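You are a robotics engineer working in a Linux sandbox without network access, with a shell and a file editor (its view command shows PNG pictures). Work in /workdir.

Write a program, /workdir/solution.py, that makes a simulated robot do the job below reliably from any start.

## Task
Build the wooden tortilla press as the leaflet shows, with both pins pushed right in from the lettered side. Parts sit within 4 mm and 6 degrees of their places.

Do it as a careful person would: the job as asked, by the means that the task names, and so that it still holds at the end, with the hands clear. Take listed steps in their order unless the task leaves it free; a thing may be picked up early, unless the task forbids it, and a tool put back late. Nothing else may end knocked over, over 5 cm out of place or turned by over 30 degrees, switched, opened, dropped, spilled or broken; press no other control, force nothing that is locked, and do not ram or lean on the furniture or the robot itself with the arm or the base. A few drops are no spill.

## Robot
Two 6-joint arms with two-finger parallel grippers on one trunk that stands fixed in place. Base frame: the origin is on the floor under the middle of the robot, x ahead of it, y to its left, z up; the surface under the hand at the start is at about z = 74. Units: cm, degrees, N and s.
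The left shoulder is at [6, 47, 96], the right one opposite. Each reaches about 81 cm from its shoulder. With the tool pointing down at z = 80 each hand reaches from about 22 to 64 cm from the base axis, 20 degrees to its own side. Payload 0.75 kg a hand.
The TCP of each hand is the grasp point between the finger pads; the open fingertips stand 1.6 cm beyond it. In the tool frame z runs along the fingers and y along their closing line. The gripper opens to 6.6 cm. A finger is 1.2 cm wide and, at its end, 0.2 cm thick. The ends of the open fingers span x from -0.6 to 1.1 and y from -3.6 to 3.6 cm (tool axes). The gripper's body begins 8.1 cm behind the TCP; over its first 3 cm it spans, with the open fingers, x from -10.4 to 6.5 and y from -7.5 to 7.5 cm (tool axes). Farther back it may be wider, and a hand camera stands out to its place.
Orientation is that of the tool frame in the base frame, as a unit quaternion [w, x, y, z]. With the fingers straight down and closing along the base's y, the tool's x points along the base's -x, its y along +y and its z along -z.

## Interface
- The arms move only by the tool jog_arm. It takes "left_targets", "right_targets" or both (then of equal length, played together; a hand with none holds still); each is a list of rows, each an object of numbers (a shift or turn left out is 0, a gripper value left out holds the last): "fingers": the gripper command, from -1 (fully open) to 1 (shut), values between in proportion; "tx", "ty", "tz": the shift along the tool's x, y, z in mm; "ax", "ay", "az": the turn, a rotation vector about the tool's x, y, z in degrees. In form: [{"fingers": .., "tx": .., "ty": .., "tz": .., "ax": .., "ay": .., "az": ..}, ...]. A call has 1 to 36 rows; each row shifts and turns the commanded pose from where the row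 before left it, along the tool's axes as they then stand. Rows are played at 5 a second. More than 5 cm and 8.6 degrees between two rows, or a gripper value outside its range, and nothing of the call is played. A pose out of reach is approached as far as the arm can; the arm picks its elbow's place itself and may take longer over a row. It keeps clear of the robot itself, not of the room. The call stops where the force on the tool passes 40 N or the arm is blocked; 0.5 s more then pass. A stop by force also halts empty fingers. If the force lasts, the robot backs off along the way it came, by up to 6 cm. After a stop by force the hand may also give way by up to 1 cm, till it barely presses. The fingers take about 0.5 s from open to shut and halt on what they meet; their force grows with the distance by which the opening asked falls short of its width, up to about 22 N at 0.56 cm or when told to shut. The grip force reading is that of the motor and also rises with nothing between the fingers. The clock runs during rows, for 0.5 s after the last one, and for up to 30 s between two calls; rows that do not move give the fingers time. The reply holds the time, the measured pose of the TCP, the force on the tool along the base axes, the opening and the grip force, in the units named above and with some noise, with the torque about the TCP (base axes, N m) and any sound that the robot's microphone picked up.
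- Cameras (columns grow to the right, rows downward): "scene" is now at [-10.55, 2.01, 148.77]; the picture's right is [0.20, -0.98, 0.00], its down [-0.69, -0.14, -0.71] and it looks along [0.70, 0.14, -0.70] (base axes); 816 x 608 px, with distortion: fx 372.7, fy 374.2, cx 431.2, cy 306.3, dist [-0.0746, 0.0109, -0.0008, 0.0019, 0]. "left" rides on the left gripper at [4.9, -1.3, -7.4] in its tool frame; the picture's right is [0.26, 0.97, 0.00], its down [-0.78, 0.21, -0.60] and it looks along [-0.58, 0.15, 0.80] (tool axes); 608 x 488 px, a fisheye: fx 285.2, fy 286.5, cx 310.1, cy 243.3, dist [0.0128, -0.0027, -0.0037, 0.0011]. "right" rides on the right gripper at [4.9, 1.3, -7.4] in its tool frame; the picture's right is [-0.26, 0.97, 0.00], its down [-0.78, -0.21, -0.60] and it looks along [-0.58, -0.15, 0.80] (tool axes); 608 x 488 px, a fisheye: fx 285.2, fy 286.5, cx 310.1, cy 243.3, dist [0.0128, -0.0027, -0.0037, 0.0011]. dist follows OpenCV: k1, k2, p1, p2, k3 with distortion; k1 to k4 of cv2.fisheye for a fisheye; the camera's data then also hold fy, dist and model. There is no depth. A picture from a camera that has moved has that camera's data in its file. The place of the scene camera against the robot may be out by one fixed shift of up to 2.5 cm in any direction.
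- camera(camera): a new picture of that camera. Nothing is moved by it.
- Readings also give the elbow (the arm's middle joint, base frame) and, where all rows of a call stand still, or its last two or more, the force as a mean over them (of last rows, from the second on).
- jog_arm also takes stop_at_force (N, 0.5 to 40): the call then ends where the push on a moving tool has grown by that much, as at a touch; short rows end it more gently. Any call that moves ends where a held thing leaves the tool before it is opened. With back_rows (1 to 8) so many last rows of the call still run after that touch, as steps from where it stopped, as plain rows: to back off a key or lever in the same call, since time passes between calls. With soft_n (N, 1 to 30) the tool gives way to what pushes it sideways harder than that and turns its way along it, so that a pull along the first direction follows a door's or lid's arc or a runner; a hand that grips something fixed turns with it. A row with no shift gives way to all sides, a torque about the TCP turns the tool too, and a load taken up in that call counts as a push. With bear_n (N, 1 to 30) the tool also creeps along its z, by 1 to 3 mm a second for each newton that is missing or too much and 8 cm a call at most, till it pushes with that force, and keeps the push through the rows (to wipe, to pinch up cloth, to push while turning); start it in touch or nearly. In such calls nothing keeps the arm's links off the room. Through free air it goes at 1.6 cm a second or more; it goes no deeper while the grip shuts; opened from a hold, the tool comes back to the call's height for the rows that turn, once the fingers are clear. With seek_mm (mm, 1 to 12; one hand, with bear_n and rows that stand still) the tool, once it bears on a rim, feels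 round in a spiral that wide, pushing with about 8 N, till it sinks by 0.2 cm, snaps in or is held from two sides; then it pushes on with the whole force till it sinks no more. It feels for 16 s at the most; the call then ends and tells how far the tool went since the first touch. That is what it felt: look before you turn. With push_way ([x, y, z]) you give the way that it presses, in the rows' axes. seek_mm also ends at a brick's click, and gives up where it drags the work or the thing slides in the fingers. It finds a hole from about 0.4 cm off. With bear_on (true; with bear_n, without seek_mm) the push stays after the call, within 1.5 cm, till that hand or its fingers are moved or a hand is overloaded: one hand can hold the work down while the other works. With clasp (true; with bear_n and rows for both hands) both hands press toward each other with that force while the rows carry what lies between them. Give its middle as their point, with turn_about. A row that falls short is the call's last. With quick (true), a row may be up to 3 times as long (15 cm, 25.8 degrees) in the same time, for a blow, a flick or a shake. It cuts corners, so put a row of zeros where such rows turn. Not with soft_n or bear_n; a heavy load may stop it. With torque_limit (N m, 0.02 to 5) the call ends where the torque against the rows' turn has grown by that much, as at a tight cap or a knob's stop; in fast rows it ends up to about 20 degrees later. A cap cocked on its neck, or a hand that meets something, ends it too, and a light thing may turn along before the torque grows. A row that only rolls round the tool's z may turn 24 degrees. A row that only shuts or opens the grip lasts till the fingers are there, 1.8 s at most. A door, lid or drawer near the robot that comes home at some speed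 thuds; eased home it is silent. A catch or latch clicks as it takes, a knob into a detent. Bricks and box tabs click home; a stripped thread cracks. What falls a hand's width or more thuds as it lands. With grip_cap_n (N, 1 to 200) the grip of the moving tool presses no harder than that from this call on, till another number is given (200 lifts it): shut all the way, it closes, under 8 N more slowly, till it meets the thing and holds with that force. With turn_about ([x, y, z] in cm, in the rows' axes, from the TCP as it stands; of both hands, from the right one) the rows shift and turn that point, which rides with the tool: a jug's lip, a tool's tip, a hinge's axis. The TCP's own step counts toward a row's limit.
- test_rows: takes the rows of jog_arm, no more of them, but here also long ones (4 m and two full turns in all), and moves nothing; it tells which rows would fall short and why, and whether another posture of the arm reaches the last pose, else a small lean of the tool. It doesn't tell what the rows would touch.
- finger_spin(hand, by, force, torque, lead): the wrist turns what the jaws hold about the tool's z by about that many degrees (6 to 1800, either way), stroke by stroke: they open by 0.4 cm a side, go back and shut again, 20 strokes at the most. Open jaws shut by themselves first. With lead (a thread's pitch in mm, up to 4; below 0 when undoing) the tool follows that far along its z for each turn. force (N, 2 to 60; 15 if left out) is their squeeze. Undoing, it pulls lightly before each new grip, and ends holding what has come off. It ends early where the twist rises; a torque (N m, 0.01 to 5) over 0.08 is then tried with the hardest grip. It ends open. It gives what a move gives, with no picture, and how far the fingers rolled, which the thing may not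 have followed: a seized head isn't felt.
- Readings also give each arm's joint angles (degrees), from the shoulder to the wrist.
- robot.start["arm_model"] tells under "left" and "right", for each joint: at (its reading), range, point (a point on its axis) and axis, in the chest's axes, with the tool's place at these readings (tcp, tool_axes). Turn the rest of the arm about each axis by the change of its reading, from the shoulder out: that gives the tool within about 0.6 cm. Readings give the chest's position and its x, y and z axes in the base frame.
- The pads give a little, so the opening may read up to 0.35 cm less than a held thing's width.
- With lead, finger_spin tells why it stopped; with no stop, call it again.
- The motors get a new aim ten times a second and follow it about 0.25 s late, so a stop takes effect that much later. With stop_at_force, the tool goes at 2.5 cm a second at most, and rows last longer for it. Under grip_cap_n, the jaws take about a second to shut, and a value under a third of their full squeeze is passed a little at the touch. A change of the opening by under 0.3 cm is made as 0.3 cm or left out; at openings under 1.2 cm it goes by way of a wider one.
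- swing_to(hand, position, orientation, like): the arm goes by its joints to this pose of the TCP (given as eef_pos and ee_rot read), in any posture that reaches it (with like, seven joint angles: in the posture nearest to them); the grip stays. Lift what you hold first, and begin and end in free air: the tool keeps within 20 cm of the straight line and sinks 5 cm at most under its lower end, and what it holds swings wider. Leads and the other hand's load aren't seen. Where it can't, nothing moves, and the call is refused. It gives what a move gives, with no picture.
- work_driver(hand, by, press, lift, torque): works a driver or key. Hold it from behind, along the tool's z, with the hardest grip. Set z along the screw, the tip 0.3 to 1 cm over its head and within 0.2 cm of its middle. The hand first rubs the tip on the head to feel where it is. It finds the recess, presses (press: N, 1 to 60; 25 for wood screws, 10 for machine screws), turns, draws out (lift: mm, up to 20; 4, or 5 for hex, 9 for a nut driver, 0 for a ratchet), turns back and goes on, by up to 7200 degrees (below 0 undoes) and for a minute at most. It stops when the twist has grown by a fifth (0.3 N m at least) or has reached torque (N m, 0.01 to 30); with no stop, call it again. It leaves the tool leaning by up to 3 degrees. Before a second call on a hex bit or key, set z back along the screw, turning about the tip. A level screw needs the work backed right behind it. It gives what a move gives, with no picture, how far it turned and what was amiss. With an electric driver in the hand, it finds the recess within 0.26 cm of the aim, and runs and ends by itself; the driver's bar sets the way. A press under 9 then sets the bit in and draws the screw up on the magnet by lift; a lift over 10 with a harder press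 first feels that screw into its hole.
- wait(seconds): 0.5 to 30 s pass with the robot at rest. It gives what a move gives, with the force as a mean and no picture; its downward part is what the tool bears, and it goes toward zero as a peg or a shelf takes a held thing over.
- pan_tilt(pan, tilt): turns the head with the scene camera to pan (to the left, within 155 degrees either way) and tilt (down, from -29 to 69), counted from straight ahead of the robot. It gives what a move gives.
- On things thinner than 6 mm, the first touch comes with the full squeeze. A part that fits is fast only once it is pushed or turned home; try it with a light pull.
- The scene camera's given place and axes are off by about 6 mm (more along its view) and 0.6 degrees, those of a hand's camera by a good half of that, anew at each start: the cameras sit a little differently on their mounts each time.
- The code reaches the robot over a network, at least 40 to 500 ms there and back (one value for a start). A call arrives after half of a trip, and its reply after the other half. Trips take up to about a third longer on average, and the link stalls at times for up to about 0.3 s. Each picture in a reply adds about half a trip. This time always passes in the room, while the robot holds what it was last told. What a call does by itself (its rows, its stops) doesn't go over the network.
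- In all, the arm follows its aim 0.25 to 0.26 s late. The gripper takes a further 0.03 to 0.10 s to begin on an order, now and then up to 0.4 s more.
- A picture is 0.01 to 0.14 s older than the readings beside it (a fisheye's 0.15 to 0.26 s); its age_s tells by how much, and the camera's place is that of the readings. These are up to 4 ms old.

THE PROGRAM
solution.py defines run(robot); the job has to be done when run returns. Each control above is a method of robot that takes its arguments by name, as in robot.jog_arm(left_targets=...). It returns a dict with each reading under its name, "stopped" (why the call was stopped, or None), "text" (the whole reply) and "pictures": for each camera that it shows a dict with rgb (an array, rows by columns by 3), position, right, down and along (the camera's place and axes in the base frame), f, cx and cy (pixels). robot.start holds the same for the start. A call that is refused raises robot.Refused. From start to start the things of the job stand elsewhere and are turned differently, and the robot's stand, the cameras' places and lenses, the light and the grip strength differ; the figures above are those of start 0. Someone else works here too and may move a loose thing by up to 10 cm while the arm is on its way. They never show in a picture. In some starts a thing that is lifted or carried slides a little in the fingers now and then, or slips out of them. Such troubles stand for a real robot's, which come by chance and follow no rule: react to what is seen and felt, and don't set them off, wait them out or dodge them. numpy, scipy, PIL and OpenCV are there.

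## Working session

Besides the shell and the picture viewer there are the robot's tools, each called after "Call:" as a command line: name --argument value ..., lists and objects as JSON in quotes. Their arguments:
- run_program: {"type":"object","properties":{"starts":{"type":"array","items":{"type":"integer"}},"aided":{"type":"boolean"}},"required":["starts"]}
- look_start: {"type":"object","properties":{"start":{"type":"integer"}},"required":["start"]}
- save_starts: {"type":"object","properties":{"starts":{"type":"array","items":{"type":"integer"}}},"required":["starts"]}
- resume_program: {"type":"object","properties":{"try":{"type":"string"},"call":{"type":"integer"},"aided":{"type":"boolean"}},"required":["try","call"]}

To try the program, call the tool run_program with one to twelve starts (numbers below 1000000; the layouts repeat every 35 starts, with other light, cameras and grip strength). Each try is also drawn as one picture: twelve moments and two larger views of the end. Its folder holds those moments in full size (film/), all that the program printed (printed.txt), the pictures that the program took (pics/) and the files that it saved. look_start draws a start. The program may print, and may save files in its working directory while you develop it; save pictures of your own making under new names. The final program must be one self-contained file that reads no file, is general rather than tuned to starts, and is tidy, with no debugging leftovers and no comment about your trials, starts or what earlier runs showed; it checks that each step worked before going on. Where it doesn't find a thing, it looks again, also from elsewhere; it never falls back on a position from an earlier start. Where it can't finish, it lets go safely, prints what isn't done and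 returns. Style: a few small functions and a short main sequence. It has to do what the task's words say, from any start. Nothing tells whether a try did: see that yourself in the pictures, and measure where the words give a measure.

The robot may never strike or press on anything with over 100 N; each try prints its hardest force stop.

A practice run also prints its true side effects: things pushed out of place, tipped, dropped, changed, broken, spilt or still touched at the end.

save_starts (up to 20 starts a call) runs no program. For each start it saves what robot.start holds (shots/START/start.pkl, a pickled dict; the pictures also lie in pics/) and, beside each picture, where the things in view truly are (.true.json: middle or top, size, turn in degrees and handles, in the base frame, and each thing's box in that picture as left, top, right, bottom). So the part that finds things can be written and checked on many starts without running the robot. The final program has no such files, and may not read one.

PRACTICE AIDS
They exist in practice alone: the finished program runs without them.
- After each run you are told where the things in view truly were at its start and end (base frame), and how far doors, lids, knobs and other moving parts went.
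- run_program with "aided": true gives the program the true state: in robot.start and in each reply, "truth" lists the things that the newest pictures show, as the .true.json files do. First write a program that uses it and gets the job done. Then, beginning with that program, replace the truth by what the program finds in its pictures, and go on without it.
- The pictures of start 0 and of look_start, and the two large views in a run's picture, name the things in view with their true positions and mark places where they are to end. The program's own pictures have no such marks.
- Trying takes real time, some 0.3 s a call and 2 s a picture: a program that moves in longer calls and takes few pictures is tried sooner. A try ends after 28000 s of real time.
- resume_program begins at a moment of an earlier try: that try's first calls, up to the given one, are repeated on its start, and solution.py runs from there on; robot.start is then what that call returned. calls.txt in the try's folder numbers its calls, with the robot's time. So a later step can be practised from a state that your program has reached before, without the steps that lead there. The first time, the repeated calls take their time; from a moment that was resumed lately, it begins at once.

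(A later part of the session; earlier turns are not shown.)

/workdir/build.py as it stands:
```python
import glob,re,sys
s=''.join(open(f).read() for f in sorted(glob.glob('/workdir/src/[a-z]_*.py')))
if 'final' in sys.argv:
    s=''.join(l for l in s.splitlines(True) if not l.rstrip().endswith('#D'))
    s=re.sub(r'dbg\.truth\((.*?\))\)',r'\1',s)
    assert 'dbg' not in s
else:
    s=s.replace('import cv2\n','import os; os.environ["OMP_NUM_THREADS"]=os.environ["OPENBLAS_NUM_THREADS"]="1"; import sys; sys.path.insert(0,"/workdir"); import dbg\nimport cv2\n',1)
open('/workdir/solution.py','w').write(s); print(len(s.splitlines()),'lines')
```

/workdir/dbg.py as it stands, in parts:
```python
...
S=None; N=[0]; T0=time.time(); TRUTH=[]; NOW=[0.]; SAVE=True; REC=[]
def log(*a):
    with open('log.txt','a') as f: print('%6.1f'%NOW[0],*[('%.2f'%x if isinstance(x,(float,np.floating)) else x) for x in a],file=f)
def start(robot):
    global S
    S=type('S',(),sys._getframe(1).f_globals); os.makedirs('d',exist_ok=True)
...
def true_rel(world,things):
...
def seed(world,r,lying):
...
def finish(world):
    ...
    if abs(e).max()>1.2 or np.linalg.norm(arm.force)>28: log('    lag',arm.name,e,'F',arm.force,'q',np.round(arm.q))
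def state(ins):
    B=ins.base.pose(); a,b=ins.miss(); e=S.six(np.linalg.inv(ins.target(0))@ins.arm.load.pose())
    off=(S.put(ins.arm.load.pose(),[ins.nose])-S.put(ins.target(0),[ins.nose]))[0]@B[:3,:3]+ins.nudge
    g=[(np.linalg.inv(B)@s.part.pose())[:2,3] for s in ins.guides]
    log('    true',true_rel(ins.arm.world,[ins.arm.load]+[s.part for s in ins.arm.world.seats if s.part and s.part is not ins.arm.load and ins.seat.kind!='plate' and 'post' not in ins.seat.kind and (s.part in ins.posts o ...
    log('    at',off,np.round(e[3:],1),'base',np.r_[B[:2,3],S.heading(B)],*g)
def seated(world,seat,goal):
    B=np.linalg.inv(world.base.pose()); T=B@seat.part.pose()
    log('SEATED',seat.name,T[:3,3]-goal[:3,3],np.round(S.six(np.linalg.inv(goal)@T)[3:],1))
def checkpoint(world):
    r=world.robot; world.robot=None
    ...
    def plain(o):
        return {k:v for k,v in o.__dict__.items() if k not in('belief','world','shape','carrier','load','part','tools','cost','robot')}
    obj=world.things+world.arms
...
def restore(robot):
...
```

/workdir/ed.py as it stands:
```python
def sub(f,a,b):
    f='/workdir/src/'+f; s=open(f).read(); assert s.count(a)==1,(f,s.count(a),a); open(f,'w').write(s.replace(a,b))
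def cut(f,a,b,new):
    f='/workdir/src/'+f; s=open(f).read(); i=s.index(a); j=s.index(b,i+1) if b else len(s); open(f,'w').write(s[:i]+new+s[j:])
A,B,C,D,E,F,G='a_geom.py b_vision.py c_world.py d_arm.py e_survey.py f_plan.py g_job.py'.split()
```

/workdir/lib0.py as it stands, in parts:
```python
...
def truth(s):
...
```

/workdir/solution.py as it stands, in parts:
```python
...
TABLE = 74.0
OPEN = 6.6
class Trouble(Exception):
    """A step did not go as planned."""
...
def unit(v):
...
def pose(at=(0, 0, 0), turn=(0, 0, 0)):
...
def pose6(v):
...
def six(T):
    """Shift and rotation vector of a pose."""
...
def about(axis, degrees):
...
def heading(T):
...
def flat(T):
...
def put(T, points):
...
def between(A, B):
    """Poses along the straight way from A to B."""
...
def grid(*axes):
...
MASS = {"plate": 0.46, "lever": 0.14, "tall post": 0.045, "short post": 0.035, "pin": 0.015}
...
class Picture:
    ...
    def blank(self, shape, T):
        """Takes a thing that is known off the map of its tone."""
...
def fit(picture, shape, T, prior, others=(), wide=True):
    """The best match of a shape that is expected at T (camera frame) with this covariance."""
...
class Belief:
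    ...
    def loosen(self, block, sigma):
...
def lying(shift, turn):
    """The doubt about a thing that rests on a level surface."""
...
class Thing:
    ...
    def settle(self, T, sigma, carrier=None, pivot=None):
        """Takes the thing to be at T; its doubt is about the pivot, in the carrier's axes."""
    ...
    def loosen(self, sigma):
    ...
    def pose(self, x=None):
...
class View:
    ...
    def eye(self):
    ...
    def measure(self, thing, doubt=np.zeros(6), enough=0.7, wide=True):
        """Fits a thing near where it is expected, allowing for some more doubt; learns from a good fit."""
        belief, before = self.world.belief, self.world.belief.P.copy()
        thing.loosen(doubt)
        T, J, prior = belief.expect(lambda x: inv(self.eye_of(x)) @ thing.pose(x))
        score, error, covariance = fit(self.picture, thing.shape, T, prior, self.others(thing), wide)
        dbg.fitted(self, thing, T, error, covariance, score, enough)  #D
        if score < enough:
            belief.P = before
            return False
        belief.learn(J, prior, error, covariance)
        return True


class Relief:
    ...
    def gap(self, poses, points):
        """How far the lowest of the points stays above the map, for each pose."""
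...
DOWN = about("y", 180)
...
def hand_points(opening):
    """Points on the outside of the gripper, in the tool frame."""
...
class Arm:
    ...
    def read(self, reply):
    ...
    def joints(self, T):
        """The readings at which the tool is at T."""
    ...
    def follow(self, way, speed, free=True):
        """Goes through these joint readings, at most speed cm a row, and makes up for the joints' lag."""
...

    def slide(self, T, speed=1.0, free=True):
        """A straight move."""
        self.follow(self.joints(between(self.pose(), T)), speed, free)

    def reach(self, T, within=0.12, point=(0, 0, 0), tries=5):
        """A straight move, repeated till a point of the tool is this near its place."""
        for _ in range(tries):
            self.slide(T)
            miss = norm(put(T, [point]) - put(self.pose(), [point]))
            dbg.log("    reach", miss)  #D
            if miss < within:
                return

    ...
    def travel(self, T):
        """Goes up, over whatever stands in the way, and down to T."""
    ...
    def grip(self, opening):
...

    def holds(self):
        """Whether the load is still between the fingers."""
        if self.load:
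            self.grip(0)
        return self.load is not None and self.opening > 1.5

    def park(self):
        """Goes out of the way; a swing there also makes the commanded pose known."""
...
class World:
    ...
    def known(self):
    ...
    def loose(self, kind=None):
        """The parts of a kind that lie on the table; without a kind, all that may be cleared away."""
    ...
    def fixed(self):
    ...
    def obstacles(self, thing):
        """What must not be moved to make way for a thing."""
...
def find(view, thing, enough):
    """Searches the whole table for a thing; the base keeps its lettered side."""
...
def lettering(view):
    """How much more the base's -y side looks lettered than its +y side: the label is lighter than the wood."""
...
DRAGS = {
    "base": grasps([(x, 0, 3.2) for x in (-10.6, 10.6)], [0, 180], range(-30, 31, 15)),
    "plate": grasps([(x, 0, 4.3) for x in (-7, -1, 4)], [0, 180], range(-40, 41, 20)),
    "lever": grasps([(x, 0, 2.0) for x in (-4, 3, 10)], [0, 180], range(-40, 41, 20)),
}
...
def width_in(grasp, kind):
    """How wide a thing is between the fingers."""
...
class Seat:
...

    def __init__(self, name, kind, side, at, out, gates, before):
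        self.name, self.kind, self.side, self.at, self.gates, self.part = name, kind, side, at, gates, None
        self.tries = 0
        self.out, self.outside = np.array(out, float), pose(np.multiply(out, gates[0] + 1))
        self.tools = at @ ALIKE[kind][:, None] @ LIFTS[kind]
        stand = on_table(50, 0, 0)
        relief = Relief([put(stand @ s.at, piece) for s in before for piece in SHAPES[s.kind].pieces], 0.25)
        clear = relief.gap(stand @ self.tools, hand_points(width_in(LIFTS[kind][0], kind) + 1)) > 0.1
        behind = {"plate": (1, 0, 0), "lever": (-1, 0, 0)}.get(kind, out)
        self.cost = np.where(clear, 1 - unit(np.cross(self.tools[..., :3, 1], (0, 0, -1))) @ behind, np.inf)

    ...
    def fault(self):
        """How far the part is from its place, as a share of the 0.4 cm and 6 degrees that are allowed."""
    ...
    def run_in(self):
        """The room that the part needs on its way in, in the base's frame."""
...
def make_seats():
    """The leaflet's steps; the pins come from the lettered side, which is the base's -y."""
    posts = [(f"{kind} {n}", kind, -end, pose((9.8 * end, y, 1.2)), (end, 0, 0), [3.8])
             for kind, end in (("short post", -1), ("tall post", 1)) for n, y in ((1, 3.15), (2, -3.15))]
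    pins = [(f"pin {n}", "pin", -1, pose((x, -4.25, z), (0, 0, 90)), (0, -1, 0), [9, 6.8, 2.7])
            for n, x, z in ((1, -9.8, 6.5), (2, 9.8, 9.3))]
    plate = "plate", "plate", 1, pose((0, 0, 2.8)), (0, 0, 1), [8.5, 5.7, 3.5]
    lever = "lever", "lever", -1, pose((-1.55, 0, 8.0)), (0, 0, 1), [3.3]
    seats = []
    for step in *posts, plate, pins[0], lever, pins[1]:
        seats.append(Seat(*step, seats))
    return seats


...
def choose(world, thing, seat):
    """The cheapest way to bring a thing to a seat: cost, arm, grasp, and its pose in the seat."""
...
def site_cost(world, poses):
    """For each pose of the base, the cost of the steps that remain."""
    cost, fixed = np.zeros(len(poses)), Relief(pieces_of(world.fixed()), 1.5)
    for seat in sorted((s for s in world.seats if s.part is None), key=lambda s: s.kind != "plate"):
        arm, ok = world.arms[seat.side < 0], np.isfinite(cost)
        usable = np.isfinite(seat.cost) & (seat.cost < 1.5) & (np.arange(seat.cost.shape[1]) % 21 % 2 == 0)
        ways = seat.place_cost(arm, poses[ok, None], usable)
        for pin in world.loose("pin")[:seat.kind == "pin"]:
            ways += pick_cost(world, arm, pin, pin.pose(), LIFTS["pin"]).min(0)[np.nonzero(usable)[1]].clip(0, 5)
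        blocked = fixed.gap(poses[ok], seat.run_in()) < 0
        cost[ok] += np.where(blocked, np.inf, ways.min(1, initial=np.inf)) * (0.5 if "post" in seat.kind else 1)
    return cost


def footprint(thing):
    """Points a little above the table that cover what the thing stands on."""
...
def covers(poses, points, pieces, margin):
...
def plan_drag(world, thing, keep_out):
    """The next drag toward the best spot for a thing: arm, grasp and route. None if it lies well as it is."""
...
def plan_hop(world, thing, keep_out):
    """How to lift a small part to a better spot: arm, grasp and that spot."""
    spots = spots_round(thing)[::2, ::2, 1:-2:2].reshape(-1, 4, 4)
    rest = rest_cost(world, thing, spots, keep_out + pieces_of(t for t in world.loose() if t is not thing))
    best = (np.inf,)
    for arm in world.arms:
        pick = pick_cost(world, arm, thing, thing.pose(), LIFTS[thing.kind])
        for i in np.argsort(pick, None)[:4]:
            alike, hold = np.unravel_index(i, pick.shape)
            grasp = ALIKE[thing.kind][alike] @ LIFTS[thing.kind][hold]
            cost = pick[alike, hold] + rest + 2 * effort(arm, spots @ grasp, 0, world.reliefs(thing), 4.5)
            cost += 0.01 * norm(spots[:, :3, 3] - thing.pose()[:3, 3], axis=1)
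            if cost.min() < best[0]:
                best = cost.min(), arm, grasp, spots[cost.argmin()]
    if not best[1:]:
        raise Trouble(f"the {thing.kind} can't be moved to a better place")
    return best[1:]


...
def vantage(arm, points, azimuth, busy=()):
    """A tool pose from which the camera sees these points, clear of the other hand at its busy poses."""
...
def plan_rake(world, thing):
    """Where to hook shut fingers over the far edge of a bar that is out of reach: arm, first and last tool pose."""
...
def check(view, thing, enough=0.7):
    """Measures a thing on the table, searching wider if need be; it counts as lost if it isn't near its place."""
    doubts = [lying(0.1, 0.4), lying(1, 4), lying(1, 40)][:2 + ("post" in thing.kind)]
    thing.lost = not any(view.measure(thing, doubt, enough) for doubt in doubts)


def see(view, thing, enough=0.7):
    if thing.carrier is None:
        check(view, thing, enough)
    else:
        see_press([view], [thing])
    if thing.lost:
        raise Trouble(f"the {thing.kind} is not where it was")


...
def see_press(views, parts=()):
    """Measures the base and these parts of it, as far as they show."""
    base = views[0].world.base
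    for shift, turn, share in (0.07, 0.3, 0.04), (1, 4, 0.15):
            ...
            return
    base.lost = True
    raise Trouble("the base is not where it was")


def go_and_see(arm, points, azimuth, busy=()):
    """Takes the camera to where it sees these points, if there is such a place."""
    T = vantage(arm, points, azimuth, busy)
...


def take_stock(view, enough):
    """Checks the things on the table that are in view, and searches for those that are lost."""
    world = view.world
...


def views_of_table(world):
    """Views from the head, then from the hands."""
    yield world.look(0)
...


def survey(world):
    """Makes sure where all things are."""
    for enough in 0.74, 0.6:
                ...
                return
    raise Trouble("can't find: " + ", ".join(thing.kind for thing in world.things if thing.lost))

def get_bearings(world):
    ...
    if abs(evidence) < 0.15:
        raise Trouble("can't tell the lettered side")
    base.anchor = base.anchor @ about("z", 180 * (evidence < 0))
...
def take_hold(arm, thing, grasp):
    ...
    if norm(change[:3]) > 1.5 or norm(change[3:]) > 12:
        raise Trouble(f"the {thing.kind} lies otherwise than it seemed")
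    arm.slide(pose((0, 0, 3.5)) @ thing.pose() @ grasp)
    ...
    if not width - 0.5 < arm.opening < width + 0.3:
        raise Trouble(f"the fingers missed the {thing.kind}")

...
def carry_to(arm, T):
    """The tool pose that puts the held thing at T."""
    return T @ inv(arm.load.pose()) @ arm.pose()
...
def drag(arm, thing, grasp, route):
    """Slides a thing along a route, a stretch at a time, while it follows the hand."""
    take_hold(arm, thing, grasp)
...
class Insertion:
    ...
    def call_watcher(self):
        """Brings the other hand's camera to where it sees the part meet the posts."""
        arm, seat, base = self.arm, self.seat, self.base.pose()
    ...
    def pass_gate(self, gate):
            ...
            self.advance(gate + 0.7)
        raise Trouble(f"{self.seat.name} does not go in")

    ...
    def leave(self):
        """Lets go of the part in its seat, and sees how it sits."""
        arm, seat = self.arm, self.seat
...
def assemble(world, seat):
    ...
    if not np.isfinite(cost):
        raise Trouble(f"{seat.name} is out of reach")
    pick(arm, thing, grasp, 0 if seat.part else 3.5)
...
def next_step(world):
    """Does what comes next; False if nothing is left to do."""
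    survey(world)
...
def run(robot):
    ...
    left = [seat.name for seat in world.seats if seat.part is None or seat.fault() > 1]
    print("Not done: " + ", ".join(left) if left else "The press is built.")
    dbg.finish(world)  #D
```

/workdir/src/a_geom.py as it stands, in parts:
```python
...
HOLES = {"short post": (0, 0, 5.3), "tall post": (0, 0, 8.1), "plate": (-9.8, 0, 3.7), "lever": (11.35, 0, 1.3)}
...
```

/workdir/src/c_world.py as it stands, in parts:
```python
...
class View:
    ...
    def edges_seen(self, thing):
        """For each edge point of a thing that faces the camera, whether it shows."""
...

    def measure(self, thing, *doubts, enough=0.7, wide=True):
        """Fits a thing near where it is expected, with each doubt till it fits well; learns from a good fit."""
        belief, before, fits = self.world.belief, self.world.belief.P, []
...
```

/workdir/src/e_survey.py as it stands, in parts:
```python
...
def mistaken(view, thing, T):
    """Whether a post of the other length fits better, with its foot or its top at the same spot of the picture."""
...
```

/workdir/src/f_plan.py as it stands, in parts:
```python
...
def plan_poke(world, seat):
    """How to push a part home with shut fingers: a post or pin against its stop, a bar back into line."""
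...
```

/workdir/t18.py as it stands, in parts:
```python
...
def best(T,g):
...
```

```bash
cd /workdir && cat > src/g_job.py <<'EOF'


# ---------------------------------------------------------------- looking

def check(view, thing, enough=0.7):
    """Measures a thing on the table, searching wider if need be; it counts as lost if it isn't near its place."""
    world, doubts = view.world, [lying(0.1, 0.4), lying(1, 4), lying(1, 40)][:2 + ("post" in thing.kind)]
    thing.lost = not view.measure(thing, *doubts, enough=enough) or mistaken(view, thing, thing.pose())
    if thing is world.base and not thing.lost:
        world.lettered = np.clip(world.lettered + lettering(view), -1.5, 1.5)


def see(view, thing, enough=0.7):
    if thing.carrier:
        return see_press([view])
    check(view, thing, enough)
    if thing.lost:
        raise Trouble(f"the {thing.kind} is not where it was")


def see_held(view, arm):
    """Measures the load in the hand; False if it should show well but doesn't."""
    doubts = (0.04, 0.02, 0.04, 0.2, 0.5, 0.2), (0.5, 0.1, 0.5, 2, 8, 2)
    in_view = view.edges_seen(arm.load).mean() > 0.4
    return view.measure(arm.load, *doubts[:1 + in_view], enough=0.62) or not in_view


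def see_press(views):
    """Measures the base and the parts in it, beginning with what shows best."""
    base, doubts = views[0].world.base, (lying(0.07, 0.3), lying(1, 4), lying(3, 12))
    sights = [(view.edges_seen(t).sum(), view, t) for view in views for t in (base, *view.world.seated())]
    sights.sort(key=lambda sight: -sight[0])
    for edges, view, thing in sights:
        if edges > 35 and view.measure(thing, *doubts[:3 if edges > 80 else 1], enough=0.65, moved=base):
            doubts = ()
    if doubts and sights[0][0] > 80:
        base.lost = True
        raise Trouble("the base is not where it was")


def play(part):
    """How much a part may shift and tilt in its seat when it is touched."""
    tilt = 0.7 if "post" in part.kind else 0.1
    return np.array([0.07, 0.07, 0.02, tilt, tilt, 0.6])


def go_and_see(arm, points, azimuth, busy=()):
    """Takes the camera to where it sees these points, if there is such a place."""
    T = vantage(arm, points, azimuth, busy)
    dbg.log("vantage", arm.name, T if T is None else six(T @ DOWN))  #D
    if T is not None:
        arm.grip(OPEN)
        arm.travel(T)
    return T is not None


def views_round(world, points, azimuths):
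    """Views of some points on the base, from each hand in turn."""
    for arm in world.arms:
        arm.other().park()
        for azimuth in azimuths:
            if go_and_see(arm, put(world.base.pose(), points), azimuth * arm.side):
                yield arm.look()


def views_of_table(world):
    """Views from the head, then from the hands."""
    yield world.look(0)
    for arm, azimuth in itertools.product(world.arms, (180, 90)):
        for y in 10, 35:
            if go_and_see(arm, grid([32, 52], arm.side * (y + np.array([-10, 10])), [TABLE + 9]), arm.side * azimuth):
                yield arm.look()
        arm.park()
    yield from map(world.look, (25, -25))


def take_stock(view, enough):
    """Checks the things on the table that are in view, and searches for those that are lost."""
    world = view.world
    for thing in world.known():
        if thing.carrier is None and thing.kind != "leaflet" and view.edges_seen(thing).mean() > 0.45:
            check(view, thing, 0.65)
    for thing in world.things:
        if thing.lost:
            for other in world.known():
                view.picture.blank(other.shape, inv(view.eye()) @ other.pose())
            find(view, thing, enough)


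def survey(world):
    """Makes sure where all things are."""
    for enough in 0.74, 0.6:
        for view in views_of_table(world):
            take_stock(view, enough)
            if not any(thing.lost for thing in world.things):
                return
    raise Trouble("can't find: " + ", ".join(thing.kind for thing in world.things if thing.lost))


def get_bearings(world):
    """Each hand looks at the base from three sides, which tells the errors of its arm and the lettered side."""
    for view in views_round(world, grid([-11, 0, 11], [-8.7, 8.7], [1.5, 3]), (180, 130, 70)):
        see(view, world.base)
        for thing in world.known():
            if thing.kind not in ("base", "leaflet") and view.edges_seen(thing).mean() > 0.7:
                check(view, thing)
    world.site = world.base.pose()


def inspect(world):
    """Measures anew how all the parts sit in the press."""
    for part in world.seated():
        part.loosen(2 * play(part))
    for view in views_round(world, grid([-12, 12], [-6.7, 4.5], [4, 9]), (170, 100)):
        see_press([view])
    dbg.inspected(world)  #D


# ---------------------------------------------------------------- handling

def raised(T, height):
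    return pose((0, 0, height)) @ T


def take_hold(arm, thing, grasp):
    width, planned = width_in(grasp, thing.kind), thing.pose()
    arm.other().park()
    arm.grip(OPEN)
    arm.travel(raised(planned @ grasp, 6))
    see(arm.look(), thing)
    change = six(inv(planned) @ thing.pose())
    if norm(change[:3]) > 1.5 or norm(change[3:]) > 12:
        raise Trouble(f"the {thing.kind} lies otherwise than it seemed")
    arm.slide(raised(thing.pose() @ grasp, 3.5))
    see(arm.look(), thing, 0.62)
    arm.grip(width + (1.4 if thing.kind == "base" else 2))
    arm.reach(raised(thing.pose() @ grasp, 3.2), 0.2)
    arm.reach(thing.pose() @ grasp, 0.15, tries=3)
    arm.grip(0)
    dbg.log("gripped", thing.kind, arm.opening, width)  #D
    if not width - 0.5 < arm.opening < width + 0.3:
        raise Trouble(f"the fingers missed the {thing.kind}")


def pick(arm, thing, grasp):
    take_hold(arm, thing, grasp)
    arm.origin = thing.pose()
    thing.settle(thing.pose(), (0.2, 0.15, 0.2, 1, 2, 1.5), arm, (0, 0, 0))
    arm.bear(thing)
    arm.slide(raised(arm.pose(), 3.5), speed=1.2)
    if not see_held(arm.look(), arm):
        raise Trouble(f"the {thing.kind} is not in the hand as it should be")


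def release(arm):
    arm.grip(min(arm.opening + 1.2, OPEN))
    arm.slide(raised(arm.pose(), 4.5), speed=1.2)


def let_go(arm, T, doubt, carrier=None):
    """Stops bearing and pushing, opens and withdraws; the thing is expected to stay at T."""
    arm.load.settle(T, doubt, carrier)
    arm.bear(None)
    arm.slide(arm.pose(), free=False)
    release(arm)


def carry_to(arm, T):
    """The tool pose that puts the held thing at T."""
    return T @ inv(arm.load.pose()) @ arm.pose()


def set_down(arm, spot):
    thing = arm.load
    arm.travel(carry_to(arm, raised(spot, 2.5)))
    see_held(arm.look(), arm)
    arm.reach(carry_to(arm, raised(spot, 1)), 0.2)
    arm.slide(carry_to(arm, raised(spot, -0.2)), speed=0.4, free=False)
    let_go(arm, spot, lying(0.3, 2))
    check(arm.look(), thing)


def hop(world, thing, keep_out=(), limit=np.inf):
    """Lifts a small part to a better spot, if there is one that costs less than the limit."""
    cost, arm, grasp, spot = plan_hop(world, thing, keep_out)
    if cost < limit:
        dbg.log("hop", thing.kind, arm.name, cost, limit, thing.pose()[:2, 3], spot[:2, 3], six(grasp @ DOWN))  #D
        pick(arm, thing, grasp)
        set_down(arm, spot)
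    elif limit == np.inf:
        raise Trouble(f"the {thing.kind} can't be moved to a better place")
    return cost < limit


def drag(arm, thing, grasp, route):
    """Slides a thing along a route, a stretch at a time, while it follows the hand."""
    take_hold(arm, thing, grasp)
    steps = six(inv(route[:-1]) @ route[1:])
    route = np.vstack([route[1:-1] @ pose6((steps[1:] - steps[:-1]) / 4), route[-1:]])
    for start in range(0, len(route), 4):
        arm.slide(*raised(route[start:start + 4] @ grasp, 0.15), free=False)
        thing.settle(flat(arm.pose() @ inv(grasp)), lying(0.4, 4), pivot=(*arm.pose()[:2, 3], TABLE))
        see(arm.look(), thing, 0.6)
        slip = six(inv(thing.pose() @ grasp) @ arm.pose())
        dbg.log("  slip", slip)  #D
        if norm(slip[:3]) > 1.5 or norm(slip[3:]) > 12:
            break
    arm.slide(thing.pose() @ grasp, free=False)
    release(arm)
    thing.settle(flat(thing.pose()), lying(0.5, 2))
    see(arm.look(), thing)


def shove(thing, arm, first, last):
    """Pushes a thing with shut fingers, from the first tool pose to the last; gives the length of the stroke."""
    reference = thing.carrier or thing
    before = reference.pose()
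    arm.other().park()
    arm.grip(OPEN)
    arm.travel(raised(first, 5))
    see(arm.look(), thing)
    arm.grip(0)
    first, last = reference.pose() @ inv(before) @ np.array([first, last])
    arm.reach(raised(first, 2), 0.2)
    arm.reach(first, 0.15, tries=2, free=False)
    arm.slide(last, speed=0.5, free=False)
    stroke = (last - first)[:3, 3]
    back = pose(-0.8 * unit(stroke)) @ arm.pose()
    arm.slide(back, raised(back, 5), free=False)
    arm.grip(OPEN)
    return stroke


def make_room(world, room, *without):
    """Moves one of the lighter parts that stand in these clouds of points; False if none does."""
    for thing in sorted(world.loose(), key=lambda t: world.RANK[t.kind]):
        top = TABLE + thing.shape.top + 1.5
        low = [points[points[:, 2] < top] for points in room if points[:, 2].min() < top]
        movable = thing not in without and thing not in world.obstacles(without[0])
        if movable and covers(thing.pose(), footprint(thing), low, 1.25):
            return (relocate if thing.kind in DRAGS else hop)(world, thing, low)
    return False


def relocate(world, thing, keep_out=()):
    """Makes one move toward the spot that suits a big part best; False if it lies well as it is."""
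    plan = plan_drag(world, thing, keep_out)
    if plan is None:
        return False
    arm, grasp, route = plan
    if arm is None:
        dbg.log("rake", thing.kind)  #D
        arm, first, last = plan_rake(world, thing)
        stroke = shove(thing, arm, first, last)
        thing.settle(pose(0.4 * stroke) @ thing.pose(), lying(2, 15))
        see(arm.look(), thing)
    elif not make_room(world, [*put(route, thing.shape.corners), *put(route @ grasp, hand_points(5))], thing):
        dbg.log("drag", thing.kind, arm.name, six(grasp @ DOWN), *[np.r_[T[:2, 3], heading(T)] for T in route[[0, -1]]], len(route))  #D
        drag(arm, thing, grasp, route)
    return True


def withdraw(world):
    """Puts back what a hand still holds and parks both hands, the idle one first."""
    for arm in sorted(world.arms, key=lambda a: (a.load is not None, a.time)):
        if arm.holds():
            spot = plan_hop(world, arm.load)[3] if "post" in arm.load.kind else None
            set_down(arm, arm.origin if spot is None else spot)
        if arm.load:
            arm.load.settle(arm.load.pose(), lying(1, 5))
            arm.load.lost = True
            arm.bear(None)
        if arm.shut:
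            release(arm)
        arm.park()


# ---------------------------------------------------------------- putting a part in

class Insertion:
    """A held part on its way into its seat. Distances count from home along the way out."""
    NOSES = {"plate": [HOLES["plate"], (8, 0, 0)], "lever": [HOLES["lever"]], "pin": [(9, 0, 0)]}
    NUDGES = np.array([(0, 0, 0), (0.2, 0, 0), (-0.2, 0, 0), (0, 0, 0.2), (0, 0, -0.2), (0.35, 0, 0), (-0.35, 0, 0)])

    def __init__(self, arm, seat, goal, grasp):
        self.arm, self.seat, self.goal, self.base = arm, seat, goal, arm.world.base
        self.planned = self.home = goal @ grasp
        self.noses, self.nudge = np.array(self.NOSES.get(seat.kind, [(0, 0, 0.8)])), np.zeros(3)
        self.lift, self.watched = 0.1 * ("post" in seat.kind), False

    def target(self, distance):
        """Where the part should be at this distance, in line with the holes that it meets as they stand."""
        offset = sum(seat.offset(HOLES[seat.kind]) for seat in self.seat.meets[:2]) * np.array([0.5, 0.5, 0])
        return self.base.pose() @ pose(distance * self.seat.out + offset + (0, 0, self.lift)) @ self.goal

    def miss(self):
        """How far the part still is from home, and how far its nose is beside its way."""
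        off = (put(self.arm.load.pose(), self.noses) - put(self.target(0), self.noses)) @ self.base.pose()[:3, :3]
        return (off @ self.seat.out).max(), norm(np.cross(off[0], self.seat.out))

    def needed(self):
        """The tool's pose on the base that puts the part home, as the part is held now."""
        return inv(self.base.pose()) @ carry_to(self.arm, self.target(0))

    def shift(self, distance, aside=0.0):
        return pose(distance * self.seat.out + self.nudge + (0, aside, 0))

    def call_watcher(self):
        """Brings the other hand's camera to where it sees the part meet the posts."""
        arm, gate = self.arm, self.seat.gates[0]
        busy = [carry_to(arm, self.target(distance)) for distance in (0, gate / 2, gate + 3)]
        posts = [seat.part for seat in self.seat.meets if "post" in seat.kind]
        tops = [put(post.pose(), grid([-1.7, 1.7], [-1.2, 1.2], [post.shape.top - 1])) for post in posts]
        noses = put(self.target(gate), self.noses[0] + grid(*[[-2.1, 2.1]] * 3))
        azimuth = heading(self.base.pose()) + (-50 if arm.side > 0 else 210)
        self.watched = go_and_see(arm.other(), np.vstack([*tops, noses]), azimuth, [*busy, raised(busy[0], 4.5)])

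    def views(self):
        return [arm.look() for arm in (self.arm, self.arm.other())[:1 + self.watched]]

    def look(self):
        views = self.views()
        if not see_held(views[0], self.arm):
            raise Trouble(f"the {self.seat.kind} is not in the hand as it should be")
        see_press(views)
        for view in views[1:]:
            view.measure(self.arm.load, enough=0.62)
        dbg.state(self)  #D

    def line_up(self, distance, free):
        """Brings the part in line with its way; from then on the hand keeps to that line."""
        for attempt in range(5):
            ahead, beside = self.miss()
            if norm(six(inv(self.planned) @ self.needed())[3:]) > 15:
                raise Trouble(f"the {self.seat.kind} has turned in the fingers")
            if beside < 0.07 + 0.02 * attempt and distance - 0.2 < ahead < distance + 0.6:
                break
            nose = put(inv(self.arm.pose()) @ self.arm.load.pose(), self.noses)[0]
            T = carry_to(self.arm, self.target(np.clip(ahead, distance, distance + 0.2)))
            self.arm.reach(T, 0.09, nose, 4, free)
            self.look()
        self.home = self.needed()

    def move(self, *shifts):
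        """Takes the hand through these shifts from home, and tells how far out the part then is."""
        self.arm.slide(*(self.base.pose() @ shift @ self.home for shift in shifts), speed=0.5, free=False)
        for seat in self.seat.meets:
            seat.part.loosen(play(seat.part))
        self.look()
        return self.miss()[0]

    def push(self, distance):
        """Moves the part on to this distance in short steps; where it catches, backs off and gives False."""
        ahead = self.miss()[0]
        steps = np.linspace(ahead, distance, int(abs(ahead - distance) / 1.7) + 2)
        if all(self.move(self.shift(a), self.shift(b)) < b + 0.45 for a, b in zip(steps, steps[1:])):
            return True
        dbg.log("  CAUGHT", self.seat.name, distance)  #D
        self.move(self.shift(self.miss()[0] + 0.7))
        self.home = pose((self.needed() - self.home)[:3, 3] * abs(self.seat.out)) @ self.home
        return False

    def edge_in(self, gate, side):
        """Leads one edge of the canted part into a narrow gap, presses it to that side and straightens it."""
        edge = pose(put(self.goal, self.noses)[0] - 1.5 * self.seat.out + (0, 1.8 * side, 0))
        cant = edge @ pose(turn=13 * np.cross(self.seat.out, (0, side, 0))) @ inv(edge)
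        steps = [self.shift(gate + d, side * aside) @ cant for d, aside in ((0.4, -0.3), (-0.45, -0.3), (-0.45, 0.2))]
        dbg.log("  edge in", side)  #D
        self.move(*steps, self.shift(gate - 0.55, 0.2 * side))

    def pass_gate(self, gate):
        """Moves the part into an opening, in another way each time that it catches."""
        first, narrow = gate == self.seat.gates[0], self.seat.kind != "pin" and gate < 5
        for attempt, nudge in enumerate(self.NUDGES):
            self.nudge = np.array([0, 0, self.lift * (attempt > 2)]) if narrow else nudge
            if first or self.seat.kind == "plate":
                self.line_up(gate + 0.4, first)
            if narrow and attempt % 3:
                self.edge_in(gate, (-1) ** attempt)
            if self.push(gate - 1):
                return
        raise Trouble(f"{self.seat.name} does not go in")

    def push_home(self):
        """Goes the rest of the way; a post ends at the outer wall of its slot, which leaves most room between."""
        self.nudge = np.zeros(3)
        if not (self.push(0.8) or self.push(0.8)):
            raise Trouble(f"{self.seat.name} sticks")
        for beyond in 0.1, 0.25, 0.4, 0.6:
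            if self.move(self.shift(-beyond)) < 0.12:
                break
        if self.lift:
            self.move(raised(self.shift(-beyond, 0.05 * self.seat.at[1, 3]), -0.07))

    def leave(self):
        """Lets go of the part in its seat, and sees how it sits."""
        seat, part, self.lift = self.seat, self.arm.load, 0
        T, seat.part = self.target(0 if seat.kind in DRAGS else max(self.miss()[0], 0)), part
        let_go(self.arm, T, 2 * play(part), self.base)
        for other in seat.meets:
            other.part.loosen(play(other.part))
        see_press(self.views())
        dbg.seated(self.arm.world, seat, self.goal)  #D

    def run(self):
        """Goes through all openings; if that fails, backs out, or leaves a part that is far enough in."""
        arm, seat = self.arm, self.seat
        arm.travel(carry_to(arm, self.target(seat.gates[0] + 1.6)))
        if seat.meets:
            self.call_watcher()
        self.look()
        try:
            for gate in seat.gates:
                self.pass_gate(gate)
            self.push_home()
        except Trouble as trouble:
            ahead, held = self.miss()[0], arm.holds()
            if ahead > (0.8 if held and seat.kind in DRAGS else seat.gates[-1] - 0.3):
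                if held:
                    arm.slide(self.base.pose() @ self.shift(seat.gates[0] + 1.5) @ self.home, speed=0.7, free=False)
                raise
            print(trouble)
            dbg.log("TROUBLE", trouble)  #D
        self.leave()


def assemble(world, seat):
    """Makes one move toward filling a seat: brings its part within reach, clears the way, or puts the part in."""
    base = world.base.pose()
    room = [put(base, seat.run_in())]
    thing = min(world.loose(seat.kind),
                key=lambda t: choose(world, t, seat)[0] - 2 * covers(t.pose(), footprint(t), room, 1.25))
    cost, arm, grasp, goal = choose(world, thing, seat)
    if relocate(world, thing) if thing.kind in DRAGS else cost > 1.5 and hop(world, thing, room, cost - 0.7):
        return
    if not np.isfinite(cost):
        raise Trouble(f"{seat.name} is out of reach")
    room.append(np.vstack([put(base @ shift @ goal @ grasp, hand_points(5)) for shift in (np.eye(4), seat.outside)]))
    if not make_room(world, room, world.base, thing):
        dbg.log("choose", seat.name, cost, arm.name, thing.pose()[:3, 3], six(grasp @ DOWN), six(goal))  #D
        pick(arm, thing, grasp)
        Insertion(arm, seat, goal, grasp).run()
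        if len(world.seated()) == len(world.seats):
            withdraw(world)
            inspect(world)


def poke(world, seat):
    """Pushes a part that isn't quite in its place, and looks at the result."""
    seat.tries += 1
    dbg.log("poke", seat.name, seat.offset(seat.part.shape.middle))  #D
    shove(seat.part, *plan_poke(world, seat))
    seat.part.loosen([*seat.offset(seat.part.shape.middle), 0, 0, 1.5])
    inspect(world)


def place_base(world):
    """Makes one move toward the best site for the empty base; False once it is there with its lettered side known."""
    if world.lettered < 0:
        world.base.anchor, world.lettered = world.base.anchor @ about("z", 180), -world.lettered
    if relocate(world, world.base):
        return True
    if world.lettered < 0.45:
        world.site = None
        raise Trouble("can't tell the lettered side")
    return False


def next_step(world):
    """Does what comes next; False if nothing is left to do."""
    survey(world)
    fallen = [thing for thing in world.loose() if thing.fallen()]
    seat = next((s for s in world.seats if s.part is None or s.fault() > 0.6 and s.tries < 3), None)
    if world.site is None:
        get_bearings(world)
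    elif fallen:
        hop(world, fallen[0])
    elif seat and (world.seated() or not place_base(world)):
        world.site = world.base.pose()
        (poke if seat.part else assemble)(world, seat)
    return seat is not None


def run(robot):
    dbg.start(robot)  #D
    world, troubles = World(robot), []
    world = dbg.restore(robot) or world  #D
    for steps_left in range(80, -1, -1):
        try:
            withdraw(world)
            dbg.checkpoint(world)  #D
            hopeless = steps_left < 3 or len(troubles) > 15 or any(troubles.count(t) > 4 for t in troubles)
            if hopeless or not next_step(world):
                break
        except (Trouble, robot.Refused) as trouble:
            print(trouble)
            dbg.log("TROUBLE", trouble)  #D
            troubles.append(str(trouble))
    left = [seat.name for seat in world.seats if seat.part is None or seat.fault() > 1]
    print("Not done: " + ", ".join(left) if left else "The press is built.")
    dbg.finish(world)  #D
EOF
cat > e2.py <<'EOF'
from ed import *
sub(G,'''    world, troubles = World(robot), []
    world = dbg.restore(robot) or world  #D
''','''    world = dbg.restore(robot) or World(robot)  #D
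    #F world = World(robot)
    troubles = []
''')
sub(C,'def measure(self, thing, *doubts, enough=0.7, wide=True):','def measure(self, thing, *doubts, enough=0.7, wide=True, moved=None):')
sub(C,'''"""Fits a thing near where it is expected, with each doubt till it fits well; learns from a good fit."""''','''"""Fits a thing, with each doubt about it or about the moved thing till it fits well; learns from a good fit."""''')
sub(C,'            thing.loosen(doubt)','            (moved or thing).loosen(doubt)')
cut(D,'    def slide(self','    def reach(self','''    def slide(self, *poses, speed=1.0, free=True):
        """Straight moves through these poses."""
        legs = [between(A, B) for A, B in zip([self.pose(), *poses], poses)]
        self.follow(self.joints(np.vstack(legs)), speed, free)

''')
sub(D,'''    def holds(self):''','''    def bear(self, load):
        """Takes on a load or none; the arm bends a little differently then."""
        mass = MASS[load.kind] if load else 0.0
        self.belief.loosen(self.slack, 8 * (mass - self.mass) * self.SLACK)
        self.load, self.mass = load, mass

    def holds(self):''')
sub(F,'''    def __init__(self, name, kind, side, at, out, gates, before):
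        self.name, self.kind, self.side, self.at, self.gates, self.part = name, kind, side, at, gates, None
        self.tries = 0
''','''    def __init__(self, name, kind, side, at, out, gates, meets, before):
        self.name, self.kind, self.side, self.at, self.gates = name, kind, side, at, gates
        self.meets, self.part, self.tries = [before[i] for i in meets], None, 0
''')
sub(F,'(end, 0, 0), [3.8])','(end, 0, 0), [3.8], [])')
sub(F,'''(0, -1, 0), [9, 6.8, 2.7])
            for n, x, z in ((1, -9.8, 6.5), (2, 9.8, 9.3))]''','''(0, -1, 0), [9, 6.8, 2.7], meets)
            for n, x, z, meets in ((1, -9.8, 6.5, [1, 4, 0]), (2, 9.8, 9.3, [3, 6, 2]))]''')
sub(F,'[8.5, 5.7, 3.5]','[8.5, 5.7, 3.5], [0, 1, 2, 3]')
sub(F,'(0, 0, 1), [3.3]','(0, 0, 1), [3.3], [2, 3]')
sub(F,'''        blocked = fixed.gap(poses[ok], seat.run_in()) < 0
''','''        tools = poses[ok] @ seat.outside @ seat.tools[usable][ways.argmin(1)]
        blocked = np.minimum(fixed.gap(poses[ok], seat.run_in()), fixed.gap(tools, hand_points(4))) < 0
''')
EOF
python3 e2.py
python3 - <<'EOF'
s=open('/workdir/build.py').read()
s=s.replace("    s=re.sub(r'dbg","    s=s.replace('#F ','')\n    s=re.sub(r'dbg")
open('/workdir/build.py','w').write(s)
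s=open('/workdir/dbg.py').read()
a=s.index('def state(ins):'); b=s.index('def seated(')
s=s[:a]+'''def state(ins):
    B=ins.base.pose(); a,b=ins.miss(); e=S.six(np.linalg.inv(ins.target(0))@ins.arm.load.pose())
    off=(S.put(ins.arm.load.pose(),ins.noses)-S.put(ins.target(0),ins.noses))[0]@B[:3,:3]
    g=[s.offset(S.HOLES[s.kind])[:2] for s in ins.seat.meets[:3]]
    if TRUTH: log('    true',true_rel(ins.arm.world,[ins.arm.load]+[s.part for s in ins.seat.meets[:3]]))
    log('    at',off,np.round(e[3:],1),'base',np.r_[B[:2,3],S.heading(B)],*g,'F',np.round(ins.arm.force))
def inspected(world):
    log('INSPECT',*['%s %.2f'%(s.name.replace(' ','').replace('post',''),s.fault()) for s in world.seats if s.part])
    if TRUTH: log('    true',true_rel(world,world.seated()))
'''+s[b:]
s=s.replace("'part','tools','cost','robot')}","'part','tools','cost','robot','meets')}")
open('/workdir/dbg.py','w').write(s)
EOF
python3 build.py; rm -f tmp/ck/*; cat t16.py | head -20; python3 -m pyflakes solution.py 2>/dev/null | head
```

```text
1689 lines
import solution as S, dbg, lib0, numpy as np, os, time, pickle, kin
os.makedirs('tmp/d',exist_ok=True)
class Fake:
    def __init__(s,n):
        s.start=lib0.start(n); s.n=n; s.T={h:S.forward(k,np.array(s.start[h+'_joint angles'])[[0,1,3,4,5,6]]*[-k,1,1,-k,1,-k]+[0,S.BEND,-S.BEND,0,0,0]) for h,k in(('left',1),('right',-1))}; s.rows=0; s.tr=lib0.truth(n)
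    def reply(s):
        r=dict(stopped=None,time=s.rows/5,text='')
        for h,k in(('left',1),('right',-1)):
            q=(S.backward(k,s.T[h])-[0,S.BEND,-S.BEND,0,0,0])*[-k,1,1,-k,1,-k]
            r.update({h+'_joint angles':np.insert(q,2,0),h+'_eef_pos':s.T[h][:3,3],h+'_gripper_width':6.6,h+'_contact_force':[0,0,0]})
        return r
    def jog_arm(s,**k):
        (n,rows),=k.items(); h=n[:-8]
        for r in rows:
            v=np.array([r.get(a,0) for a in('tx','ty','tz','ax','ay','az')])/(10,10,10,1,1,1); assert np.linalg.norm(v[:3])<5 and np.linalg.norm(v[3:])<8.6
            s.T[h]=s.T[h]@S.pose6(v); s.rows+=1
        return s.reply()
    def swing_to(s,hand,position,orientation): return s.reply()
    def camera(s,camera): return dict(truth=s.tr)
if __name__=='__main__':
```

```bash
cd /workdir && cat > t22.py <<'EOF'
# offline planner test: vision always succeeds, things follow the plan
import solution as S, dbg, lib0, numpy as np, os, time, sys, t16
from multiprocessing import Pool
dbg.S=S; OUT=[]; CS=[]
class F(t16.Fake):
    def camera(s,camera): return dict(truth=s.tr,pictures=s.start['pictures'])
    def pan_tilt(s,**k): pass
def drag(arm,thing,grasp,route): thing.settle(route[-1],np.zeros(6)); OUT.append('D:%s/%s(%.0f,%.0f,%.0f)'%(thing.kind[:2],arm.name[0],*route[-1][:2,3],S.heading(route[-1])))
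def pick(arm,thing,grasp): arm.load=thing; arm.g=grasp
def set_down(arm,spot): OUT.append('H:%s/%s'%(arm.load.kind[0],arm.name[0])); arm.load.settle(spot,np.zeros(6)); arm.load=None
def shove(thing,arm,a,b):
    T=thing.pose(); p=(np.linalg.inv(T)@a@S.pose((.4,0,1.58)))[:3,3]; d=T[:3,:3].T@(b-a)[:3,3]; dy=np.sign(d[1])*max(abs(d[1])-1,0); c=7.5**2
    k=dy/(c+p[0]**2); thing.settle(T@S.pose((0,k*c,0),(0,0,np.degrees(k*p[0]))),np.zeros(6)); OUT.append('R:'+thing.kind); return np.zeros(3)
def run(ins):
    arm,seat=ins.arm,ins.seat; th=arm.load; w=arm.world; c=S.choose(w,th,seat)[0]; q=arm.q
    T=ins.target(seat.gates[0]+1.6); arm.q=arm.joints(T@arm.g); th.settle(T,np.zeros(6),arm); note=''
    if seat.meets:
        ins.call_watcher(); note+='' if ins.watched else ' NOWATCH'
    arm.q=q; th.settle(w.base.pose()@ins.goal,np.zeros(6),w.base); seat.part=th; arm.load=None
    for off in ([seat.out*0.5] if seat.kind not in S.DRAGS else [(0,.3,0),(0,-.3,0)]):
        th.settle(w.base.pose()@S.pose(off)@ins.goal,np.zeros(6),w.base)
        try: S.plan_poke(w,seat)
        except S.Trouble: note+=' NOPOKE'
    th.settle(w.base.pose()@ins.goal,np.zeros(6),w.base)
    CS.append('%.1f%s%s'%(c,arm.name[0],note))
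def gb(w): w.site=w.base.pose(); w.lettered=1
S.drag,S.pick,S.set_down,S.shove,S.Insertion.run,S.get_bearings=drag,pick,set_down,shove,run,gb
S.survey=S.withdraw=S.inspect=lambda w:0; S.see=lambda *a:0
S.go_and_see=lambda arm,*a:S.vantage(arm,*a) is not None
def make(n):
    os.chdir('/workdir'); f=F(n); os.chdir('tmp'); open('log.txt','w'); w=S.World(f); w.look(0); dbg.seed(w,dict(truth=f.tr),S.lying)
    for a in w.arms: a.q=a.joints(S.pose((30,55*a.side,105))@S.DOWN)
    return w
def one(n):
    t=time.time(); w=make(n); OUT.clear(); CS.clear()
    if any(t.lost for t in w.things): return '%d missing'%n
    try:
        for i in range(40):
            if not S.next_step(w): break
    except S.Trouble as e: OUT.append('TROUBLE '+str(e))
    return ' '.join(map(str,[n,'%.0fs'%(time.time()-t),*OUT,'|',*CS]))
if __name__=='__main__':
    with Pool(2) as p:
        for o in p.imap(one,list(map(int,sys.argv[1:]))): print(o,flush=True)
EOF
sed -i 's/^def start(robot):/def start(robot):/' dbg.py; timeout 570 python3 t22.py 0 1 2 3 4 5 6 7 2>&1 | tail -20
```

```text
0 missing
1 missing
2 missing
3 missing
4 missing
5 missing
6 missing
7 missing
```

```bash
cd /workdir && cat lib0.py | head -30; python3 -c "
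import lib0
for t in lib0.truth(3): print(t)
" | cut -c1-200
```

```text
import json,pickle,numpy as np,cv2
def truth(s):
    th={}
    for c in ['scene','left','right']:
        for t in json.load(open(f'shots/{s}/pics/000_{c}.true.json'))['things']:
            th[(t['name'],tuple(t['centre']))]=t
    return list(th.values())
def start(s): return pickle.load(open(f'shots/{s}/start.pkl','rb'))
def proj(pic,P):
    R=np.array([pic['right'],pic['down'],pic['along']]); Q=(np.asarray(P,float)-pic['position'])@R.T
    d=pic['dist']
    if pic['model']=='fisheye':
        r=np.hypot(Q[...,0],Q[...,1])+1e-9; t=np.arctan2(r,Q[...,2]); t2=t*t
        k=t*(1+t2*(d[0]+t2*(d[1]+t2*(d[2]+t2*d[3]))))/r
        return np.stack([Q[...,0]*k*pic['f']+pic['cx'],Q[...,1]*k*pic['fy']+pic['cy']],-1)
    x=Q[...,0]/Q[...,2];y=Q[...,1]/Q[...,2];r2=x*x+y*y;k=1+r2*(d[0]+r2*(d[1]+r2*d[4]))
    return np.stack([(x*k+2*d[2]*x*y+d[3]*(r2+2*x*x))*pic['f']+pic['cx'],(y*k+d[2]*(r2+2*y*y)+2*d[3]*x*y)*pic['fy']+pic['cy']],-1)
def topview(pic,z=74,k=2.0):
    X,Y=np.meshgrid(np.arange(105,5,-1/k),np.arange(80,-70,-1/k),indexing='ij')
    uv=proj(pic,np.stack([X,Y,0*X+z],-1)).astype(np.float32)
    return cv2.remap(np.ascontiguousarray(pic['rgb'][...,::-1]),uv[...,0],uv[...,1],cv2.INTER_LINEAR)
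{'name': 'wooden press base', 'centre': [50.2, -11.1, 75.4], 'size': [24.0, 17.0, 2.8], 'yaw': -114.0, 'tilt': 0, 'foot_top_z': [74.0, 76.8], 'box': [350, 47, 570, 211]}
{'name': 'short wooden post', 'centre': [47.0, 10.4, 77.6], 'size': [3.2, 3.2, 7.3], 'yaw': 58.0, 'tilt': 0, 'foot_top_z': [74.0, 81.3], 'box': [563, 94, 622, 149]}
{'name': 'short wooden post', 'centre': [53.0, 14.0, 77.6], 'size': [3.2, 3.2, 7.3], 'yaw': 152.0, 'tilt': 0, 'foot_top_z': [74.0, 81.3], 'box': [575, 133, 627, 185]}
{'name': 'tall wooden post', 'centre': [40.2, -41.5, 79.0], 'size': [3.2, 3.2, 10.1], 'yaw': 120.0, 'tilt': 0, 'foot_top_z': [74.0, 84.1], 'box': [153, 103, 224, 172]}
{'name': 'tall wooden post', 'centre': [33.8, -12.8, 79.0], 'size': [3.2, 3.2, 10.1], 'yaw': 156.0, 'tilt': 0, 'foot_top_z': [74.0, 84.1], 'box': [404, -31, 514, 51]}
{'name': 'wooden press plate', 'centre': [53.4, 33.1, 76.6], 'size': [19.4, 16.0, 5.2], 'yaw': -91.0, 'tilt': 0, 'foot_top_z': [74.0, 79.2], 'box': [594, 112, 634, 198]}
{'name': 'wooden press lever', 'centre': [69.6, -28.1, 75.3], 'size': [25.9, 3.9, 2.6], 'yaw': -89.0, 'tilt': 0, 'foot_top_z': [74.0, 76.6], 'box': [277, 258, 432, 304]}
{'name': 'wooden pin', 'centre': [53.8, -35.0, 76.2], 'size': [2.2, 2.2, 11.3], 'yaw': -66.0, 'tilt': 90, 'foot_top_z': [74.9, 77.5], 'box': [251, 172, 315, 238]}
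{'name': 'wooden pin', 'centre': [56.4, -40.8, 76.2], 'size': [2.2, 2.2, 11.3], 'yaw': -66.0, 'tilt': 90, 'foot_top_z': [74.9, 77.5], 'box': [218, 200, 281, 260]}
{'name': 'pin rest', 'centre': [55.2, -37.9, 75.0], 'size': [11.0, 6.0, 2.1], 'yaw': -66.0, 'tilt': 0, 'foot_top_z': [74.0, 76.1], 'box': [229, 177, 315, 251]}
```

```bash
cd /workdir && python3 - <<'EOF'
s=open('t22.py').read()
s=s.replace("w.look(0); dbg.seed(w,dict(truth=f.tr),S.lying)","v=w.look(0); dbg.SAVE=False; dbg.seed(w,dict(truth=f.tr),S.lying); w.things[1].lost and S.find(v,w.things[1],0.6)")
s=s.replace("return '%d missing'%n","return '%d missing %s'%(n,[t.kind for t in w.things if t.lost])")
open('t22.py','w').write(s)
EOF
timeout 570 python3 t22.py 0 1 2 3 4 5 6 7 2>&1 | tail -20
```

```text
0 2s TROUBLE there is no good place for the base |
1 16s H:t/r H:s/l D:ba/r(39,3,-85) D:pl/l(53,26,-53) D:le/r(57,-30,113) | 0.0l 0.0l 0.0r 0.0r 0.3l NOPOKE 0.9r 0.1r 0.5r
2 missing ['leaflet']
3 10s H:s/l H:t/r D:ba/r(40,3,-84) TROUBLE the fingers can't get at the lever | 0.0l 0.0l 0.0r 0.0r 0.5l NOPOKE 0.9r
4 missing ['leaflet']
5 missing ['leaflet']
6 11s H:s/l D:ba/r(40,-3,-75) D:pl/l(51,29,58) | 0.0l 0.0l 0.0r 0.0r 1.4l NOPOKE 0.8r 0.4r NOPOKE 0.5r
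7 12s H:s/l D:ba/r(38,-2,-87) D:pl/l(52,27,-65) | 0.0l 0.0l 0.0r 0.0r 1.1l NOPOKE 0.6r 0.0r NOWATCH NOPOKE 0.5r
```

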